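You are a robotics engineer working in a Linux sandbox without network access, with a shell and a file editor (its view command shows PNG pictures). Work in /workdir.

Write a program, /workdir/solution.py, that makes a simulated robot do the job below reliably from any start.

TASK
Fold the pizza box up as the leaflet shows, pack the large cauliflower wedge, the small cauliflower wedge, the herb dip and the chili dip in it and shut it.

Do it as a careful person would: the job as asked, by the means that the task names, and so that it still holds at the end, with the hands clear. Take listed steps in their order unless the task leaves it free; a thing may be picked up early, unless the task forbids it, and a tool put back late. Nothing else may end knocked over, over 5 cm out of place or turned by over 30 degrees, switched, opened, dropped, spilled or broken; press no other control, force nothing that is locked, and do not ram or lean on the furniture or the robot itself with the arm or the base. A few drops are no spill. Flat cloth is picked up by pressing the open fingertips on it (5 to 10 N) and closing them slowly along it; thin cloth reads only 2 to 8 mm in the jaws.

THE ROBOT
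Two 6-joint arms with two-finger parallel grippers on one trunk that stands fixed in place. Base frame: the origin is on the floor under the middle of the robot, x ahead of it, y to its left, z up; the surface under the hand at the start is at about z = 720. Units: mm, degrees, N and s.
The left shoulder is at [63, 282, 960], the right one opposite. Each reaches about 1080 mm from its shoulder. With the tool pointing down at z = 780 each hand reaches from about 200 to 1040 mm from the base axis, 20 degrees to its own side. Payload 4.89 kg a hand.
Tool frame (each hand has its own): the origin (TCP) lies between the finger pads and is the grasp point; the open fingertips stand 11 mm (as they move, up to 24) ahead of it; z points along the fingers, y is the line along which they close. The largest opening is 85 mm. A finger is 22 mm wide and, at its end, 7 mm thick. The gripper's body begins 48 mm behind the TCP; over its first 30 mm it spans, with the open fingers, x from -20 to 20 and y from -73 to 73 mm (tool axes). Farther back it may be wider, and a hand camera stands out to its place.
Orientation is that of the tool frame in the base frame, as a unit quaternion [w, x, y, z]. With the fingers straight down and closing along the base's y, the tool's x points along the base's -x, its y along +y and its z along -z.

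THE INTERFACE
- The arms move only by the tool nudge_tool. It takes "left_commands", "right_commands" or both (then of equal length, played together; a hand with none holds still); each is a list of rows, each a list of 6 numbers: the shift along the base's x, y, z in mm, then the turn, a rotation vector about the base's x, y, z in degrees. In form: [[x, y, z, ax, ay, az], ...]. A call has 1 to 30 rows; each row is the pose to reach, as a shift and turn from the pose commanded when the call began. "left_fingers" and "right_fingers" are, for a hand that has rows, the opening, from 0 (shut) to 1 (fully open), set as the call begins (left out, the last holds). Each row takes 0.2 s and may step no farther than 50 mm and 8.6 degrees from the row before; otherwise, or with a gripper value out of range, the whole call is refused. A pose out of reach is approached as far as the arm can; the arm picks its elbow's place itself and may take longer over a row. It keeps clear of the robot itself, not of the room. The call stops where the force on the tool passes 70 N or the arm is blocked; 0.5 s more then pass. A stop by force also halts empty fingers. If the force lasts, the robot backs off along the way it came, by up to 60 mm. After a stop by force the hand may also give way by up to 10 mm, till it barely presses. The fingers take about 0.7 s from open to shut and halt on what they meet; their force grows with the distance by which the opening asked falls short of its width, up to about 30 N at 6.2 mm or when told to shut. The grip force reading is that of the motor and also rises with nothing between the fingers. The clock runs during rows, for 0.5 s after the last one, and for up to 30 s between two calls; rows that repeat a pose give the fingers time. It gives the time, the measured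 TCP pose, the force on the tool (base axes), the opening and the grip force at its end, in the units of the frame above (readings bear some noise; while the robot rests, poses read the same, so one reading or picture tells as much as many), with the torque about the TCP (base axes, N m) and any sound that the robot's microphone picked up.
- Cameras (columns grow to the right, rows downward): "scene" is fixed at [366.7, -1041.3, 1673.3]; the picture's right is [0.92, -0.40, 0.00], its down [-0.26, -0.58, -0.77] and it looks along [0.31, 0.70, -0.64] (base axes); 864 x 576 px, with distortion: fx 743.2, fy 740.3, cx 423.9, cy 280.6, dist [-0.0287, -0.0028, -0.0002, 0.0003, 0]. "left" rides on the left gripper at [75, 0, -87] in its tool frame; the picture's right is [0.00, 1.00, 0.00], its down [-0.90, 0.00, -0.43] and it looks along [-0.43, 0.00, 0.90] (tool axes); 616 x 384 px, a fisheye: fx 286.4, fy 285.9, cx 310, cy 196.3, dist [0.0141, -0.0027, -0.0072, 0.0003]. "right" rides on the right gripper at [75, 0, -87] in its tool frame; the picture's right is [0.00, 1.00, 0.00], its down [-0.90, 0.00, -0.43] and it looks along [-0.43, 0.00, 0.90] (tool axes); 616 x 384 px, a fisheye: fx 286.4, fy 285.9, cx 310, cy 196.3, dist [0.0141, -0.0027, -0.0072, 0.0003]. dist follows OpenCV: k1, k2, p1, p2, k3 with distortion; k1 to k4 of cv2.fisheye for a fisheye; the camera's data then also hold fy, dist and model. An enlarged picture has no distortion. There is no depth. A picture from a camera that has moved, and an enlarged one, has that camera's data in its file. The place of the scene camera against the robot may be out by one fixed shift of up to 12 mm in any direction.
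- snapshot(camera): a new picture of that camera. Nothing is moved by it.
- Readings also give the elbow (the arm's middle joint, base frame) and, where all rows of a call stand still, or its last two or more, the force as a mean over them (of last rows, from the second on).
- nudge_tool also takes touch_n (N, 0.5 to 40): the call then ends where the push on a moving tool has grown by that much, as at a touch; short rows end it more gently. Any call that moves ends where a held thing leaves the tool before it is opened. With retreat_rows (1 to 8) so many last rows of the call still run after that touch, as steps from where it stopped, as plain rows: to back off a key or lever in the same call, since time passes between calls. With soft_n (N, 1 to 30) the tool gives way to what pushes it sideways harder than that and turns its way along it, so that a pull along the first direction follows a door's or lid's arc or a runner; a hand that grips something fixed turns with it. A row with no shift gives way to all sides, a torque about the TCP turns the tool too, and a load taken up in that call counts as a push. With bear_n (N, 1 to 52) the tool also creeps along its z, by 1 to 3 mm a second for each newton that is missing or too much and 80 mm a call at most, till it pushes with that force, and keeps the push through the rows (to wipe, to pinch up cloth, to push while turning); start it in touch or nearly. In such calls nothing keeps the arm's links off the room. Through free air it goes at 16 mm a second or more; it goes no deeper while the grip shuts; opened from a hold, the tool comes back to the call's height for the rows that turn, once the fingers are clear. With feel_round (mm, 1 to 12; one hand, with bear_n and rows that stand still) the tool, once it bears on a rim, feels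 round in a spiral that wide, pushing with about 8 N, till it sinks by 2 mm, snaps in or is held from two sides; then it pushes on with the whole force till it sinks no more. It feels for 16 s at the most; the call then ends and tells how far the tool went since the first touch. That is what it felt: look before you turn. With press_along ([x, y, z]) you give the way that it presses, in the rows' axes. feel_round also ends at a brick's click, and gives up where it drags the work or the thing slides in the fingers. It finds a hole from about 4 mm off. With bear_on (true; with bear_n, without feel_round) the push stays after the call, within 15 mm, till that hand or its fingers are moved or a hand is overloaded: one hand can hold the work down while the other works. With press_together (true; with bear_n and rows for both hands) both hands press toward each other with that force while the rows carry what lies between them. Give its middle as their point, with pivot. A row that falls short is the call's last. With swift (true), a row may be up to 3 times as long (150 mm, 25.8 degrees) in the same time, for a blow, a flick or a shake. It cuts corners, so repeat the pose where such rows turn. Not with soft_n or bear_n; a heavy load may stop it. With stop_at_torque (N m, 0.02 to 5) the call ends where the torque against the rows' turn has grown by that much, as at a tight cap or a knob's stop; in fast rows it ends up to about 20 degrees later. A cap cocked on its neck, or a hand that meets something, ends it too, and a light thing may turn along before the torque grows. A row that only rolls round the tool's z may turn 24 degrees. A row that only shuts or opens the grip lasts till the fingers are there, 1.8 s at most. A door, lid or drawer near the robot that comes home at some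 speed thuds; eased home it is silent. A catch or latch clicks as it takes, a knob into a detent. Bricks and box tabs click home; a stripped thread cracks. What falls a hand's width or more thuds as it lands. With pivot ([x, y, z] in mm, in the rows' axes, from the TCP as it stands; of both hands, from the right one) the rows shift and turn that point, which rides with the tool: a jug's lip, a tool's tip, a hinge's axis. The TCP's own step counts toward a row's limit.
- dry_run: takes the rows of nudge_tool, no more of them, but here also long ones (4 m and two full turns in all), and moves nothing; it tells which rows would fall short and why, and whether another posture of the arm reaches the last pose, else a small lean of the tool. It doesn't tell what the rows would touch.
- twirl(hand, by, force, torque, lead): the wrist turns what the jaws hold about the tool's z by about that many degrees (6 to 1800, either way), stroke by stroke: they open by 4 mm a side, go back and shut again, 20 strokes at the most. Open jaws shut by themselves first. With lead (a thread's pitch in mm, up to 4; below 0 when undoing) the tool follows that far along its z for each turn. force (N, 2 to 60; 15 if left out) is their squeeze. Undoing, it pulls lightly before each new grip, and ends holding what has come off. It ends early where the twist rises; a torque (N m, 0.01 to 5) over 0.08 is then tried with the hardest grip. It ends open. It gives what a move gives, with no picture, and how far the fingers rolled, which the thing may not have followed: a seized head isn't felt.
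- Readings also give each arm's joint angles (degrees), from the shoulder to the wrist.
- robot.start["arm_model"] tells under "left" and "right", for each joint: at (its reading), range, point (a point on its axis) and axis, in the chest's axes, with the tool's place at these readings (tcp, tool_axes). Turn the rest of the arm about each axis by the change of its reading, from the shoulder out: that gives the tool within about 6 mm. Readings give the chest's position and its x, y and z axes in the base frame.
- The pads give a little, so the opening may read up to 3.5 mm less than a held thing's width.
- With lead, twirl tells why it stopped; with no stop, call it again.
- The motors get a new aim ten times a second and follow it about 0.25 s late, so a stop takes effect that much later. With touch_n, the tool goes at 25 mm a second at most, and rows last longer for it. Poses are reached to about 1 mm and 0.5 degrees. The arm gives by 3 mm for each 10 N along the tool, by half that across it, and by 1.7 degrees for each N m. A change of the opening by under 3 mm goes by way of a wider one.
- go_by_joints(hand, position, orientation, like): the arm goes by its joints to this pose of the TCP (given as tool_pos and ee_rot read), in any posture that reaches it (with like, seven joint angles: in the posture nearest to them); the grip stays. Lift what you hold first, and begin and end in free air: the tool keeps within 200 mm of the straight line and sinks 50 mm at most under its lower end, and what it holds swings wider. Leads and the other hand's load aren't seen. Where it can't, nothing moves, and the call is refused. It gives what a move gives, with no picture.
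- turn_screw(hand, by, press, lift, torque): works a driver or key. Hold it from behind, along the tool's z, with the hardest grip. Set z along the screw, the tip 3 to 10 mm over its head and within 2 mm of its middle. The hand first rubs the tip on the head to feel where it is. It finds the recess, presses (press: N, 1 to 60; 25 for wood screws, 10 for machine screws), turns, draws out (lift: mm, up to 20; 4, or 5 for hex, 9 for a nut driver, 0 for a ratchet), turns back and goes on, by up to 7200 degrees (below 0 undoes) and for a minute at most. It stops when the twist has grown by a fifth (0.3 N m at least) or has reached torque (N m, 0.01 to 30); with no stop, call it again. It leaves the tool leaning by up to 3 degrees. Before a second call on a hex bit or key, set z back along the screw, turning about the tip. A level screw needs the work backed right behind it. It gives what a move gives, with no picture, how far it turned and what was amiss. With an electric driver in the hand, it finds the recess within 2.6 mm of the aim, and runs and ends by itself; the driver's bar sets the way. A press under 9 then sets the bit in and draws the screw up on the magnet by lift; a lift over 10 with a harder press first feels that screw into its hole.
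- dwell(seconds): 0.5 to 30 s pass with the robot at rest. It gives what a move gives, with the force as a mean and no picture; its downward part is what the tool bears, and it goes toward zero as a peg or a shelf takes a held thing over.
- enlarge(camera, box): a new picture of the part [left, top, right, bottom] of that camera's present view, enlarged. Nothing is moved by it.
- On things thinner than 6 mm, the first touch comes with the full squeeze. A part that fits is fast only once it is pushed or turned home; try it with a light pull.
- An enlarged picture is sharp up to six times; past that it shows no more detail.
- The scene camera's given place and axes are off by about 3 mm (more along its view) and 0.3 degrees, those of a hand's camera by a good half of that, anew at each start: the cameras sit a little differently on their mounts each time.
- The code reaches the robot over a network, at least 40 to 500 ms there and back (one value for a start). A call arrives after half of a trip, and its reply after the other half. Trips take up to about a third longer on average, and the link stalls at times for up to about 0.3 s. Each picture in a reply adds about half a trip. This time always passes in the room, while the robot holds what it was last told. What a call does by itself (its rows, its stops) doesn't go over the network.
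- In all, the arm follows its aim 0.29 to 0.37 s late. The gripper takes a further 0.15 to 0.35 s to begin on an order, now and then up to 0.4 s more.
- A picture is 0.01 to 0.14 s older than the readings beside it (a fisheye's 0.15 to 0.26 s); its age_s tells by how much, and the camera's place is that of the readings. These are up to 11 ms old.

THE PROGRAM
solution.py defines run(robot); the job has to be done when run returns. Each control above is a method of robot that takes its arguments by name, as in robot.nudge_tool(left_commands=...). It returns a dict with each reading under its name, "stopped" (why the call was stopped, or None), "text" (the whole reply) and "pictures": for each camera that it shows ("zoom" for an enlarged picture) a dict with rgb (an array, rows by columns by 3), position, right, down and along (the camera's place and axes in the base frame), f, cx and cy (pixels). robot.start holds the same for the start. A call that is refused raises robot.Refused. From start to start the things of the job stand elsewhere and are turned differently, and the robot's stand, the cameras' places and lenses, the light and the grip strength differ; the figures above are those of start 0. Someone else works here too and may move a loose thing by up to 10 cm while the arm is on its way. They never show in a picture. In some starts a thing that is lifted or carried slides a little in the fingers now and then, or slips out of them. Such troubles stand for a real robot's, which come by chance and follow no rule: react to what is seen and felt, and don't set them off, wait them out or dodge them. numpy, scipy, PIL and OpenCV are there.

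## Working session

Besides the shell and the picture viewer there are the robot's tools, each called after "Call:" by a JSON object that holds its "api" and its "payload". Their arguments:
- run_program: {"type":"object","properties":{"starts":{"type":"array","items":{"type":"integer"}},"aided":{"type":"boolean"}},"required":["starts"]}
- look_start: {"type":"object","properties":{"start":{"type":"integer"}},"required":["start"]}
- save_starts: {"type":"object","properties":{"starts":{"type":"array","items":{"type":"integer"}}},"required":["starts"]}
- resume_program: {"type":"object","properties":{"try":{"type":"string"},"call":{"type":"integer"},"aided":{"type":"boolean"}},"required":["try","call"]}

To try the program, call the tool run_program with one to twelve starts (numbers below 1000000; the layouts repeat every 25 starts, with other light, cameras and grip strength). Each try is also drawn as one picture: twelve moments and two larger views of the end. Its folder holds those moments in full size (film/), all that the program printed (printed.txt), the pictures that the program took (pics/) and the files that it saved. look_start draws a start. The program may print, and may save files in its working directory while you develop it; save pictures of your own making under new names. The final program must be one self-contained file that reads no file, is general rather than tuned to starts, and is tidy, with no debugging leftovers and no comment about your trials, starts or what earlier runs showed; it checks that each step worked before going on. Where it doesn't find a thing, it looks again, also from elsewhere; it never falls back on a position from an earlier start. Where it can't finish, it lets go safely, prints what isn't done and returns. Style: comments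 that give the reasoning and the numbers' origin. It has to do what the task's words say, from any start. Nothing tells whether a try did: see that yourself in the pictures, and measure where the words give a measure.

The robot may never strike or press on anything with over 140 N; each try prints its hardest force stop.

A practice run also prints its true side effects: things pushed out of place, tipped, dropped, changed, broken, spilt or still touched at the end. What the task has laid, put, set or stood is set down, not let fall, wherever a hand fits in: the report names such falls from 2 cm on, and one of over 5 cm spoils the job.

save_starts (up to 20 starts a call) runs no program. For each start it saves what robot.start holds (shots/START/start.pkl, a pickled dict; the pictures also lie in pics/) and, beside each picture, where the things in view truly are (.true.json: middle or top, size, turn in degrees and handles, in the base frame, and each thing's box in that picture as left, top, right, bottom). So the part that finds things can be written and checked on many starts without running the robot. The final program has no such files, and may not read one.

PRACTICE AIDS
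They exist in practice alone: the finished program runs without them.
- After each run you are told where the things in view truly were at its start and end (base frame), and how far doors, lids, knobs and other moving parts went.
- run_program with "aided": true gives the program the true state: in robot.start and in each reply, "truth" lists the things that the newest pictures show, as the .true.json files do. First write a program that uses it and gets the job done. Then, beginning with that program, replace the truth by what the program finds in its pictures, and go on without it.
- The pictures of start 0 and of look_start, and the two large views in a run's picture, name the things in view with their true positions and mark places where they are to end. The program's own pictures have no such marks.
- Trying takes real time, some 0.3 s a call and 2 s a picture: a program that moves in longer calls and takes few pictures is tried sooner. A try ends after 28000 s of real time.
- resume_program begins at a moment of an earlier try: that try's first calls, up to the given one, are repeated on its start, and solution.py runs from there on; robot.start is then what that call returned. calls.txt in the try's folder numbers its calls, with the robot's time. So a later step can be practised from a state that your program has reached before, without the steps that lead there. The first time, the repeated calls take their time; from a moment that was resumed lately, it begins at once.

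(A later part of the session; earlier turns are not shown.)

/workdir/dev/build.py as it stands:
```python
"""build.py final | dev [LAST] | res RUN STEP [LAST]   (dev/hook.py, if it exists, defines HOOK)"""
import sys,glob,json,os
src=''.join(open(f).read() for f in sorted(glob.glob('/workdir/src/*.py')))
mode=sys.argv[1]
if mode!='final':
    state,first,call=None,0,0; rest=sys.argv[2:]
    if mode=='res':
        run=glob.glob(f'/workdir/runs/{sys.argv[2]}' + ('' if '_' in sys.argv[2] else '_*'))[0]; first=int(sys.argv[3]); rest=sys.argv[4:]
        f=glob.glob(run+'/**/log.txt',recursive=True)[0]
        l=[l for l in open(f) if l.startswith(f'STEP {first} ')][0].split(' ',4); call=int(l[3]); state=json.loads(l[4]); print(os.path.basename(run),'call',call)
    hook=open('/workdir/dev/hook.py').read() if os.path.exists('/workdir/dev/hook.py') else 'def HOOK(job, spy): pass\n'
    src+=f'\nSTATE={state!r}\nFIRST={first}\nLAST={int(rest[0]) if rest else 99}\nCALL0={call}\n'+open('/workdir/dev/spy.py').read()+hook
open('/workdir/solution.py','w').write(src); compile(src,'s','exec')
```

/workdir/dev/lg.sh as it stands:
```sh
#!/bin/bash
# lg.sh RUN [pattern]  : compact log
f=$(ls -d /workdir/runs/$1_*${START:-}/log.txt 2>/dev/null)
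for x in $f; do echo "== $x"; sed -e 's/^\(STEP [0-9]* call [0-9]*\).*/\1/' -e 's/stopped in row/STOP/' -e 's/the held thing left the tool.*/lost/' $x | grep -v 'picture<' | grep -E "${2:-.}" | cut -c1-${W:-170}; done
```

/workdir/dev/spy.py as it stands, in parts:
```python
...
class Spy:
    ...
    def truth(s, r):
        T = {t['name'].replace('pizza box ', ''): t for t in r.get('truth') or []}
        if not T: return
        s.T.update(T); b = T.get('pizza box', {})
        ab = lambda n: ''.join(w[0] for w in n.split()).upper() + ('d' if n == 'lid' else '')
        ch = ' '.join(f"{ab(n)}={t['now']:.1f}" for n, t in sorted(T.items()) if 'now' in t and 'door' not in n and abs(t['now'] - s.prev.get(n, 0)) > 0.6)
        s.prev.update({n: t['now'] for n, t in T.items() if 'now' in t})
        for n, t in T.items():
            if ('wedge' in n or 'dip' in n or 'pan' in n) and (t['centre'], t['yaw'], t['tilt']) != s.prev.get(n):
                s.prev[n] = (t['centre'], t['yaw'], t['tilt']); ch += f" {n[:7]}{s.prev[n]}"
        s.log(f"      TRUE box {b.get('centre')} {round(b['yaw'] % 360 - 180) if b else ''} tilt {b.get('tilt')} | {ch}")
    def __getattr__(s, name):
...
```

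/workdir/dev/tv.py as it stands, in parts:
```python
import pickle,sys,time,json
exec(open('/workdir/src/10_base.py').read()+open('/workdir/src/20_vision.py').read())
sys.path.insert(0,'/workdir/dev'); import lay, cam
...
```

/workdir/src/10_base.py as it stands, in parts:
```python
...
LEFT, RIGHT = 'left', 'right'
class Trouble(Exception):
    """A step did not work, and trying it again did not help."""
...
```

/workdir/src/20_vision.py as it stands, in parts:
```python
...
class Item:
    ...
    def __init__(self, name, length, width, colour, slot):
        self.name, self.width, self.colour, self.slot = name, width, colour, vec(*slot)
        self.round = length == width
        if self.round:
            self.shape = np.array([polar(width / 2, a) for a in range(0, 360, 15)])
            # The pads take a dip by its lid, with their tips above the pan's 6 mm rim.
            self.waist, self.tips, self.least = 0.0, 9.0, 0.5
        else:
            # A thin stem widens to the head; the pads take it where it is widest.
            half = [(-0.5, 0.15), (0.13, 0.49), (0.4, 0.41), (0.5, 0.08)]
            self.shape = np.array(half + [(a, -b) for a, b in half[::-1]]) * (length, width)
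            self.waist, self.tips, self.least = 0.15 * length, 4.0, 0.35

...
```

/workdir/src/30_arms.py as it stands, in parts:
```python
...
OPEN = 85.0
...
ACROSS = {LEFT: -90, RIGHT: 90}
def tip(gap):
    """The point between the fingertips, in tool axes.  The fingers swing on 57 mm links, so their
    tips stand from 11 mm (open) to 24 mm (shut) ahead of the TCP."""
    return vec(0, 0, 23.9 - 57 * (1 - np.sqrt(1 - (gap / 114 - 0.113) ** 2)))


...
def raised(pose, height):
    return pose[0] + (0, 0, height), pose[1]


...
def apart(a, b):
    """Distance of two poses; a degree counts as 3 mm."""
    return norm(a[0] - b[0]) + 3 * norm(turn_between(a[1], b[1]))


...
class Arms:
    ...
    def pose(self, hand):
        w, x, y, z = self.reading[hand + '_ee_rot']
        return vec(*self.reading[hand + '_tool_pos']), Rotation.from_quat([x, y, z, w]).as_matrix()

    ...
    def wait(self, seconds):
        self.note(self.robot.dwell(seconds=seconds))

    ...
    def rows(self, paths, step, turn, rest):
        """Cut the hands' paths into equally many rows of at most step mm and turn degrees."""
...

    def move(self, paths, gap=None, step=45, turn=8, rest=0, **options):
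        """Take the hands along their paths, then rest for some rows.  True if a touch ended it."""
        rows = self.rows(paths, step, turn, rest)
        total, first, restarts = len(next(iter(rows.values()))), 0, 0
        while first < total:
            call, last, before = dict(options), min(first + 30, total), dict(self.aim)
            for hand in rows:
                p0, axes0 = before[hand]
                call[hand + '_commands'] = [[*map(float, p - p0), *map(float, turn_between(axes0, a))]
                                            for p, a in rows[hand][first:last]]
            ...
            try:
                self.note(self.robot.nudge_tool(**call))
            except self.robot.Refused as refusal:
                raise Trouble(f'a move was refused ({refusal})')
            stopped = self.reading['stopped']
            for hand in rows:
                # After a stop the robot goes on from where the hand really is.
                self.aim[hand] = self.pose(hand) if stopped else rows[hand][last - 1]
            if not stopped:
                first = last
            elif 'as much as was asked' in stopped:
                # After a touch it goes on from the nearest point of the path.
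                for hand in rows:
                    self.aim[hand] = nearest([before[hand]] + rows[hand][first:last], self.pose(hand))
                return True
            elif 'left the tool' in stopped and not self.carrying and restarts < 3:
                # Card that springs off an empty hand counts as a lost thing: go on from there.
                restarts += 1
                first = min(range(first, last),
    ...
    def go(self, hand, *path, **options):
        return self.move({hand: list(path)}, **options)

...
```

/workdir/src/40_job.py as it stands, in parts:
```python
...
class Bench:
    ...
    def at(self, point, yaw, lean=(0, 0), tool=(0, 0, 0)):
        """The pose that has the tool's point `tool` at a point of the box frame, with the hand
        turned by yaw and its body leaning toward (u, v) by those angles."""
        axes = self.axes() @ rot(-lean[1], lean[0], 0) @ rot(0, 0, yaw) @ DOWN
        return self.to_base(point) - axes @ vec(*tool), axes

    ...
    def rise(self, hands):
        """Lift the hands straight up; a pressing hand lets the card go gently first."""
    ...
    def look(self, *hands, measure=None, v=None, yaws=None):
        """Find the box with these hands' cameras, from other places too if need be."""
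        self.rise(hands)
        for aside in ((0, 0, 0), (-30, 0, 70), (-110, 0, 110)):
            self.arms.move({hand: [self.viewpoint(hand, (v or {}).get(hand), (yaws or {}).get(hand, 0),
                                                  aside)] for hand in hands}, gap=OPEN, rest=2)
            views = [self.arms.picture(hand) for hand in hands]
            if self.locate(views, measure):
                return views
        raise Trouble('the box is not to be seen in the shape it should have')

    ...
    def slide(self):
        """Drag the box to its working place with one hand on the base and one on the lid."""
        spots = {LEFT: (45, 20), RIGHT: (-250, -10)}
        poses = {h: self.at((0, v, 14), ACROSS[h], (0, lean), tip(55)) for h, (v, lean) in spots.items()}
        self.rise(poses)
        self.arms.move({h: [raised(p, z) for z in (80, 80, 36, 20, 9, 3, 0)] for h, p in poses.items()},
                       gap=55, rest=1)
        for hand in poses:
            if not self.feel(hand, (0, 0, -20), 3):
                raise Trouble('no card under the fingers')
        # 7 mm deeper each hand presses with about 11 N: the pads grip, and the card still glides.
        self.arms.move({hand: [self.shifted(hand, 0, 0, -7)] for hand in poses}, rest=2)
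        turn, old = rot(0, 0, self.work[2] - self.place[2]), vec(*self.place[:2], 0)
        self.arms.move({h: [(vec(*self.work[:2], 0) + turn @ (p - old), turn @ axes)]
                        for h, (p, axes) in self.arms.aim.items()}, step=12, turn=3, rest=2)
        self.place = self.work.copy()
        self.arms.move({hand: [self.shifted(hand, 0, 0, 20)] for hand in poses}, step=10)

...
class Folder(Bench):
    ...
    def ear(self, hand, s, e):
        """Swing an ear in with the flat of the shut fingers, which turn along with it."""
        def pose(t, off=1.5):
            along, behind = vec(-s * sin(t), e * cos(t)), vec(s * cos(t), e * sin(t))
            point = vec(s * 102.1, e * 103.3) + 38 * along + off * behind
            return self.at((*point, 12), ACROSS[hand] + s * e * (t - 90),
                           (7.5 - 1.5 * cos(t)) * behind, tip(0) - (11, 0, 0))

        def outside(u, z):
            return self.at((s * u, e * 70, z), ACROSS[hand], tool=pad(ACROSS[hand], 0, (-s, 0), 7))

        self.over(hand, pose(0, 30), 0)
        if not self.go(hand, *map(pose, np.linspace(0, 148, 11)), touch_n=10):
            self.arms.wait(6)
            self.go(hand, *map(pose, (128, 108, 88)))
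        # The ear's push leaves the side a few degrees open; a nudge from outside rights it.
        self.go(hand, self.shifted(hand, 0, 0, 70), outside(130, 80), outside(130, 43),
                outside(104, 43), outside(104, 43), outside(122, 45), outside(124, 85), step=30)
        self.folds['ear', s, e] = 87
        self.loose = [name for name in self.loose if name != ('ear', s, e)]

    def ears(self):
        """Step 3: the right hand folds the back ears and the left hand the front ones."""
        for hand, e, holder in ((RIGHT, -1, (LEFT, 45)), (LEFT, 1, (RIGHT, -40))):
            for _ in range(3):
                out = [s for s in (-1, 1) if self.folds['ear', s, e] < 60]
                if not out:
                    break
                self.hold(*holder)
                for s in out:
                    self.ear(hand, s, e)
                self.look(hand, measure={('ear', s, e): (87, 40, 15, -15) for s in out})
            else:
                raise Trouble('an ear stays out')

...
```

```bash
cd /workdir; python3 - <<'E'
p='src/20_vision.py'; s=open(p).read()
s=s.replace("0.0, 9.0, 0.5","0.0, 9.0, 0.25").replace("0.15 * length, 4.0, 0.35","0.15 * length, 4.0, 0.4")
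open(p,'w').write(s)
p='src/30_arms.py'; s=open(p).read()
s=s.replace('''    def move(self, paths, gap=None, step=45, turn=8, rest=0, **options):
        """Take the hands along their paths, then rest for some rows.  True if a touch ended it."""''','''    def move(self, paths, gap=None, step=45, turn=8, rest=0, slack=12, **options):
        """Take the hands along their paths, then rest for some rows.  True if a touch ended it.

        slack: how far from its path's end a hand may stay that has come to the end of its reach."""''')
s=s.replace('''            if not stopped:
                first = last
''','''            if not stopped and 'out of reach' in self.reading['text']:
                self.aim.update({hand: self.pose(hand) for hand in rows})
                if any(apart(r[-1], self.aim[hand]) > slack for hand, r in rows.items()):
                    raise Trouble('a pose is out of reach')
                return False
            if not stopped:
                first = last
''')
open(p,'w').write(s)
p='src/40_job.py'; s=open(p).read()
s=s.replace("aside)] for hand in hands}, gap=OPEN, rest=2)","aside)] for hand in hands}, gap=OPEN, rest=2, slack=150)")
s=s.replace("""            return self.at((*point, 12), ACROSS[hand] + s * e * (t - 90),
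""","""            # The wrist's roll ends at about 175 degrees.
            return self.at((*point, 12), np.clip(ACROSS[hand] + s * e * (t - 90), -162, 162),
""")
s=s.replace("""        if not self.go(hand, *map(pose, np.linspace(0, 148, 11)), touch_n=10):
            self.arms.wait(6)
""","""        caught = self.go(hand, *map(pose, np.linspace(0, 148, 11)), touch_n=10)
        if not caught:
            self.arms.wait(6)
""")
s=s.replace("""        self.folds['ear', s, e] = 87
        self.loose = [name for name in self.loose if name != ('ear', s, e)]
""","""        self.folds['ear', s, e] = 87
        self.loose = [name for name in self.loose if name != ('ear', s, e)]
        return not caught
""")
s=s.replace("""                for s in out:
                    self.ear(hand, s, e)
                self.look(hand, measure={('ear', s, e): (87, 40, 15, -15) for s in out})
""","""                caught = [s for s in out if not self.ear(hand, s, e)]
                # An ear shows in the outline up to about 50 degrees; beyond, the finger's free
                # passage to 148 degrees tells that it is in.
                self.look(hand, measure={('ear', s, e): (87, 40, 15, -15) for s in out})
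                for s in caught:
                    self.folds['ear', s, e] = min(55, self.folds['ear', s, e])
""")
old=s[s.index("        spots = {LEFT: (45, 20)"):s.index("        for hand in poses:\n            if not self.feel")]
new='''        # The fingers are shut: open ones curl and dig in when dragged along their closing line.
        spots = {LEFT: (45, 20), RIGHT: (-250, -10)}
        poses = {h: self.at((0, v, 14), ACROSS[h], (0, lean), tip(0)) for h, (v, lean) in spots.items()}
        self.rise(poses)
        self.arms.move({h: [raised(p, z) for z in (80, 80, 36, 20, 9, 3, 0)] for h, p in poses.items()},
                       gap=0, rest=1)
'''
s=s.replace(old,new)
open(p,'w').write(s)
E
for s in 0 1 2; do START=start$s W=150 dev/lg.sh 050 'TRUE.*=|HEARD|STEP [3-4]|front_over|tuck|swing' | sed -e 's/large c.*//' -e 's/TRUE box//' -e 's/tilt 0 //' | grep -v 'STEP' | awk '/front_over|tuck|swing/{printf "   %s\n", substr($0,1,105); next}1' | grep -v -E 'grip<front_over|over<tuck'; done
```

```text
== /workdir/runs/050_start0/log.txt
       [651.0, -91.0, 721.0] 1 | RBE=-13.1 RFE=-13.1 RS=86.7
       [651.0, -91.0, 721.0] 0 | LBE=-13.9 LFE=-14.0 LS=87.2
       [651.0, -91.0, 721.0] 0 | LBE=85.4 RBE=86.4
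       [652.0, -91.0, 721.0] 1 | LFE=87.4 RFE=85.7
       [652.0, -92.0, 721.0] 1 | FW=38.1 IW=11.9 RS=86.5 WT=3.3
   #141 326s front_over<front L[67. 223.  52.6] e[-1. -0.2 0.1] F[-1.1 0.1 0. ] g54.0 
   #142 329s front_over<front L[69.2 115.  75.7] e[1.2 1.6 1.3] F[-0.2 2.6 3.8] g54.4 
   #143 333s front_over<front L[68.9 88.5 53.2] e[0.9 -0.2 2.8] F[0.5 -0.3 4.4] g55.9 
   #144 334s front_over<front L[68.8 92.2 49.8] e[0.8 -0.1 2.2] F[2.2 -0.3 4.3] g55.8 
   #146 338s front_over<front L[68.6 91.6 47.3] e[0.6 -3.7 6.9] F[0.6 -1.3 2.6] g41.9 STOP 2 (left hand): lo
   #147 339s front_over<front L[68.6 95.8 42.5] e[0.6 0.5 2.1] F[-0. -1.3 3.6] g41.9 
   #149 342s front_over<front L[68.7 98.2 38.6] e[0.7 -0.5 1.8] F[1.2 -3.8 2.7] g31.5 
   #151 345s front_over<front L[68.3 97.7 38.1] e[0.3 -5.  1.2] F[1.5 -13.  1.3] g23.6 
   #153 349s front_over<front L[68.1 100.8 38.5] e[0.1 -2.5 1.6] F[-1.6 -6.7 6.3] g19.1 
   #154 353s wait<front_over<front
   #155 357s wait<front_over<front
   #156 360s wait<front_over<front
   #157 364s wait<front_over<front
   #158 368s wait<front_over<front
#163 379s bear<front_lock<front R[-65.4 97.7 83.5] e[0.4 0.1 -2.1] F[-4.7 -5.7 23.3] g0.0 HEARD click, click
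       [653.0, -90.0, 722.0] 0 | FW=89.5 IW=84.3 LFE=89.6 LS=89.8 RFE=89.6 WT=94.9
       [653.0, -90.0, 721.0] 0 | RS=89.8
       [654.0, -91.0, 722.0] 0 | LF=39.8
       [654.0, -91.0, 722.0] 0 | RLW=94.2
       [655.0, -91.0, 722.0] 0 | LLW=95.2
       [655.0, -91.0, 722.0] 0 | LF=60.1
       [657.0, -92.0, 721.0] 0 | Ld=8.7 LF=56.9 
   #335 751s swing_lid<shut R[ 0.7 -361.1  44.7] e[0.7 -0.7 -0.2] F[-0.2 -0.1 0.8] g0.0 
   #336 756s swing_lid<shut R[ 0. -125.1 167.3] e[0. -0.7 -1. ] F[0.3 -0.5 0. ] g0.0 
   #337 757s swing_lid<shut R[ 0. -129.5 126.7] e[0. 0.2 0.2] F[0.  0.3 -0.1] g85.3 
   #338 759s swing_lid<shut R[-0.5 -97.4 88.1] e[-0.5 -0.6 0.8] F[1.2 -1.9 1.5] g85.3 
   #339 761s swing_lid<shut R[-1.2 -86.4 82.7] e[-1.2 -0.1 -0.2] F[-0.2 -3.1 1. ] g85.3 
   #340 762s unload<tuck<shut L[-0.6 112.4 77.4] e[0.4 -0.4 -5.5] F[0.2 0.1 0.3] g58.5 STOP 5 (left hand): l
   #341 764s unload<tuck<shut L[-0.6 112.7 83. ] e[0.4 -0.1 0.1] F[0.5 -0. -0.9] g55.3 
   #342 765s tuck<shut L[0. 155.  84.5] e[0. 0.7 0.8] F[-0.5 -0.3 -1.1] g55.3 
   #343 768s tuck<shut R[-0.8 -74.6 73.2] e[-0.8 0.  0.2] F[0.1 -0.6 1.3] g85.3 
   #344 770s tuck<shut L[-0.7 108.3 81. ] e[-0.7 1. -1.7] F[0.5 2.4 -2.1] g55.3 
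   #345 772s tuck<shut R[0.1 -70.2 69.2] e[0.1 -0.3 3.2] F[-0.7 -2.1 6.9] g86.0 
   #346 774s tuck<shut L[-1.4 140.2 86.4] e[-1.4 0.9 0.7] F[0.1 1. -0.4] g55.3 
   #349 780s tuck<shut L[0.4 78.6 78.1] e[0.3 0.3 0.1] F[-0.3 0.3 0.2] g55.7 
       [657.0, -87.0, 721.0] 0 | BW=87.7 LBE=89.5 Ld=92.7 LF=87.1 
== /workdir/runs/050_start1/log.txt
       [706.0, -94.0, 721.0] 0 | RBE=-10.1 RFE=-10.1 RS=85.4
       [705.0, -94.0, 721.0] -1 | LBE=-13.6 LFE=-13.6 LS=87.0
       [705.0, -94.0, 721.0] -1 | LBE=84.8 RBE=86.7
       [705.0, -95.0, 721.0] -1 | LFE=85.1 RFE=86.2
       [706.0, -95.0, 721.0] -1 | FW=38.6 IW=11.9 LS=86.5 WT=2.9
   #126 285s front_over<front L[67.8 221.2 51.6] e[-0.2 -2. -0.9] F[0.3 -0.4 -0.5] g54.1 
   #127 288s front_over<front L[69.3 113.2 75.8] e[1.3 -0.2 1.4] F[-1.3 5.1 1.8] g54.3 
   #128 291s front_over<front L[69.8 89.3 54.3] e[1.8 0.7 3.9] F[-1.7 3.  6.9] g55.9 
   #129 292s front_over<front L[69.9 89.8 53.6] e[1.9 -2.5 6. ] F[-0.8 0.2 3.5] g54.6 STOP 1 (left hand): lo
   #130 293s front_over<front L[68.7 92.3 48. ] e[0.7 -0.  0.4] F[-0.3 -0.1 3.9] g54.2 
   #132 296s front_over<front L[69.2 92.9 44.3] e[1.2 -2.4 3.9] F[1. -0.4 1.7] g42.7 STOP 2 (left hand): los
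   #133 297s front_over<front L[67.6 95.7 41.7] e[-0.4 0.4 1.3] F[1.3 -1.5 2.8] g42.7 
   #135 300s front_over<front L[67.2 97. 39.1] e[-0.8 -1.7 2.3] F[0.4 -2.8 0.8] g31.2 STOP 1 (left hand): lo
   #136 301s front_over<front L[67.9 99.1 36.7] e[-0.1 0.4 -0.1] F[-1.2 -1.1 1.8] g30.6 
   #138 304s front_over<front L[66.9 100.6 36.6] e[-1.1 -2.1 -0.3] F[-0.8 -1.9 2. ] g20.6 STOP 1 (left hand)
   #139 305s front_over<front L[67.4 103.  36.9] e[-0.6 0.3 0. ] F[0. -3.8 -0.8] g20.6 
   #141 309s front_over<front L[67.6 105.5 36.7] e[-0.4 2.2 -0.2] F[-4.  1.6 0.1] g9.3 
#148 323s bear<front_lock<front R[-65.7 96.7 81.6] e[0.4 -1. 13.8] F[-8.8 -8.3 41.9] g0.0 HEARD click, click
       [706.0, -93.0, 722.0] -1 | FW=89.5 IW=85.5 LFE=89.6 LS=89.8 RFE=89.6 WT=93.7
       [707.0, -94.0, 721.0] -1 | RS=89.8
       [710.0, -90.0, 722.0] -1 | LF=40.0
       [710.0, -90.0, 722.0] -1 | RLW=94.4
       [711.0, -91.0, 722.0] -1 | LLW=94.1
       [712.0, -91.0, 722.0] -1 | LF=61.1
       [711.0, -91.0, 721.0] -1 | Ld=1.6
       [708.0, -99.0, 721.0] -1 | Ld=5.4 LF=57.1 
   #347 718s swing_lid<shut R[-0.4 -361.7  46. ] e[-0.4 -1.3 1.1] F[0.2 0.1 -0.3] g0.0 
   #348 723s swing_lid<shut R[ 0.8 -124.8 168.4] e[0.8 -0.4 0.1] F[-0.4 -0.4 -0.3] g0.0 
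   #349 724s swing_lid<shut R[-0.3 -129.3 126.5] e[-0.3 0.5 0. ] F[-0.7 -0.4 1.1] g85.3 
   #350 726s swing_lid<shut R[-0.9 -96.9 85.6] e[-0.9 -0. -1.7] F[-0.7 -2.1 -0.6] g85.4 
   #351 727s swing_lid<shut R[-0.7 -87.  81.8] e[-0.7 -0.7 -1.1] F[1.1 -1.6 0.7] g85.2 
   #352 729s unload<tuck<shut L[-2.3 112.9 79.5] e[-0.8 -0. -3.8] F[0.5 0.5 0.5] g54.6 STOP 5 (left hand): l
   #353 730s unload<tuck<shut L[-1.9 112.1 83. ] e[-0.4 -0.8 -0.3] F[0.2 0.6 -0.1] g54.6 
   #354 732s tuck<shut L[0.5 154.9 83.7] e[0.5 0.6 0. ] F[0.9 0.4 -0.9] g54.6 
   #355 734s tuck<shut R[-0.9 -74.9 72.7] e[-0.9 -0.2 -0.3] F[0.5 -0.7 0.8] g85.2 
   #356 736s tuck<shut L[0.2 107.5 82.7] e[0.2 0.2 0. ] F[-0.  3. -2.4] g54.6 
   #357 738s tuck<shut R[0.3 -70.2 69. ] e[0.3 -0.3 3. ] F[-1.9 -0.2 8.9] g86.1 
   #358 740s tuck<shut L[-1.3 139.5 85.4] e[-1.3 0.2 -0.3] F[0.5 0.3 -0.5] g54.6 
   #361 746s tuck<shut L[0.5 77.2 78.8] e[0.8 -1.  0.5] F[-0.2 0.2 0.5] g54.6 
       [708.0, -94.0, 721.0] -1 | BW=87.7 LBE=89.5 Ld=92.5 LF=87.2 
== /workdir/runs/050_start2/log.txt
       [654.0, -98.0, 721.0] 1 | RBE=-11.3 RFE=-11.2 RS=85.8
       [653.0, -98.0, 721.0] 0 | LBE=-14.0 LFE=-14.1 LS=87.1
       [654.0, -98.0, 721.0] 0 | LBE=86.1 RBE=84.8
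       [654.0, -97.0, 721.0] 0 | LFE=86.4 RFE=86.2
       [654.0, -97.0, 721.0] 0 | FW=37.8 IW=11.7 WT=4.5
   #138 308s front_over<front L[69.7 222.  51.9] e[1.7 -1.2 -0.6] F[-0. -0.3 0.3] g54.2 
   #139 311s front_over<front L[67.5 115.  75.8] e[-0.5 1.6 1.4] F[0.7 3.4 0.9] g54.6 
   #140 314s front_over<front L[67.9 89.1 52.4] e[-0.1 0.5 2. ] F[1.5 1.8 4.5] g55.8 
   #141 315s front_over<front L[68.1 91.9 49.4] e[0.1 -0.4 1.8] F[-0.3 0.  4.2] g55.2 
   #143 319s front_over<front L[68.7 95.6 42.6] e[0.7 0.3 2.2] F[0.9 -1.8 3.9] g42.1 
   #145 322s front_over<front L[68.3 95.9 39.4] e[0.3 -2.8 2.6] F[1.5 -2.4 1.5] g31.2 STOP 1 (left hand): lo
   #146 323s front_over<front L[68.4 98.5 38.2] e[0.4 -0.2 1.4] F[0.1 -2.8 2.6] g31.2 
   #148 326s front_over<front L[68.2 98.9 37.3] e[0.2 -3.8 0.4] F[0.1 -12.6  0.5] g23.7 
   #150 330s front_over<front L[68.3 106.1 38.3] e[0.3 2.8 1.4] F[-1.4 3.7 3.9] g9.1 
#155 342s bear<front_lock<front R[-64.9 97.7 83.8] e[0.7 0.3 -1.2] F[-4.5 -2.2 20.1] g0.0 HEARD click, click
       [655.0, -97.0, 722.0] 0 | FW=89.5 IW=84.4 LFE=89.6 LS=89.8 RFE=89.6 WT=94.8
       [655.0, -97.0, 721.0] 0 | RS=89.8
       [656.0, -97.0, 722.0] 0 | LF=39.8
       [657.0, -97.0, 722.0] 0 | RLW=95.1
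       [658.0, -98.0, 722.0] 0 | LLW=93.6
       [658.0, -98.0, 722.0] 0 | LF=63.4
       [658.0, -97.0, 721.0] 0 | Ld=1.7 small s([866.0, 254.0, 725.0], 82.0, 0)
       [659.0, -99.0, 721.0] 0 | Ld=5.6 LF=56.8 
   #318 692s swing_lid<shut R[-1.4 -361.1  43.7] e[-1.4 -0.7 -1.2] F[0.2 0.1 0. ] g0.0 
   #319 697s swing_lid<shut R[ 1.9 -124.5 168.4] e[1.9 -0.1 0.1] F[0.8 -0.2 0.9] g0.0 
   #320 698s swing_lid<shut R[ 0.5 -130.8 127.5] e[0.5 -1.1 1. ] F[-0.3 -1.3 0.7] g85.2 
   #321 700s swing_lid<shut R[-0.7 -98.2 88.2] e[-0.7 -1.4 0.9] F[1.7 -1.9 0.7] g85.2 
   #322 702s swing_lid<shut R[-0.5 -87.1 83. ] e[-0.5 -0.9 0.1] F[-0.7 -1.6 1. ] g85.2 
   #323 703s unload<tuck<shut L[-0.1 113.2 78. ] e[0.3 -0.7 -4.5] F[-0.1 -0.1 -0.2] g55.1 STOP 6 (left hand)
   #324 705s unload<tuck<shut L[-0.1 114.1 83.3] e[0.3 0.2 0.8] F[-0.5 0.2 -0.2] g55.1 
   #325 706s tuck<shut L[-0. 154.2 84.2] e[-0. -0.1 0.5] F[-0.1 -0.7 -0.1] g55.1 
   #326 709s tuck<shut R[-1.1 -75.1 73.8] e[-1.1 -0.5 0.8] F[0.3 -1.5 1.8] g85.2 
   #327 711s tuck<shut L[0.2 107.4 82.6] e[0.2 0.1 -0.1] F[1.5 3.3 -3.2] g55.1 
   #328 713s tuck<shut R[-0.3 -71.7 69.9] e[-0.3 -1.8 3.9] F[1.1 0. 7.9] g85.9 
   #329 715s tuck<shut L[-1.1 137.6 85.1] e[-1.1 -1.7 -0.6] F[0.1 -0.5 0. ] g55.1 
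   #332 721s tuck<shut L[-0.4 76.8 79.3] e[-0.4 -1.6 1.3] F[0.9 1. 0.8] g55.1 
       [659.0, -95.0, 721.0] 0 | BW=87.7 LBE=89.5 Ld=92.4 LF=87.4 
```

```bash
cd /workdir; python3 dev/build.py dev
```

```text
(no output)
```

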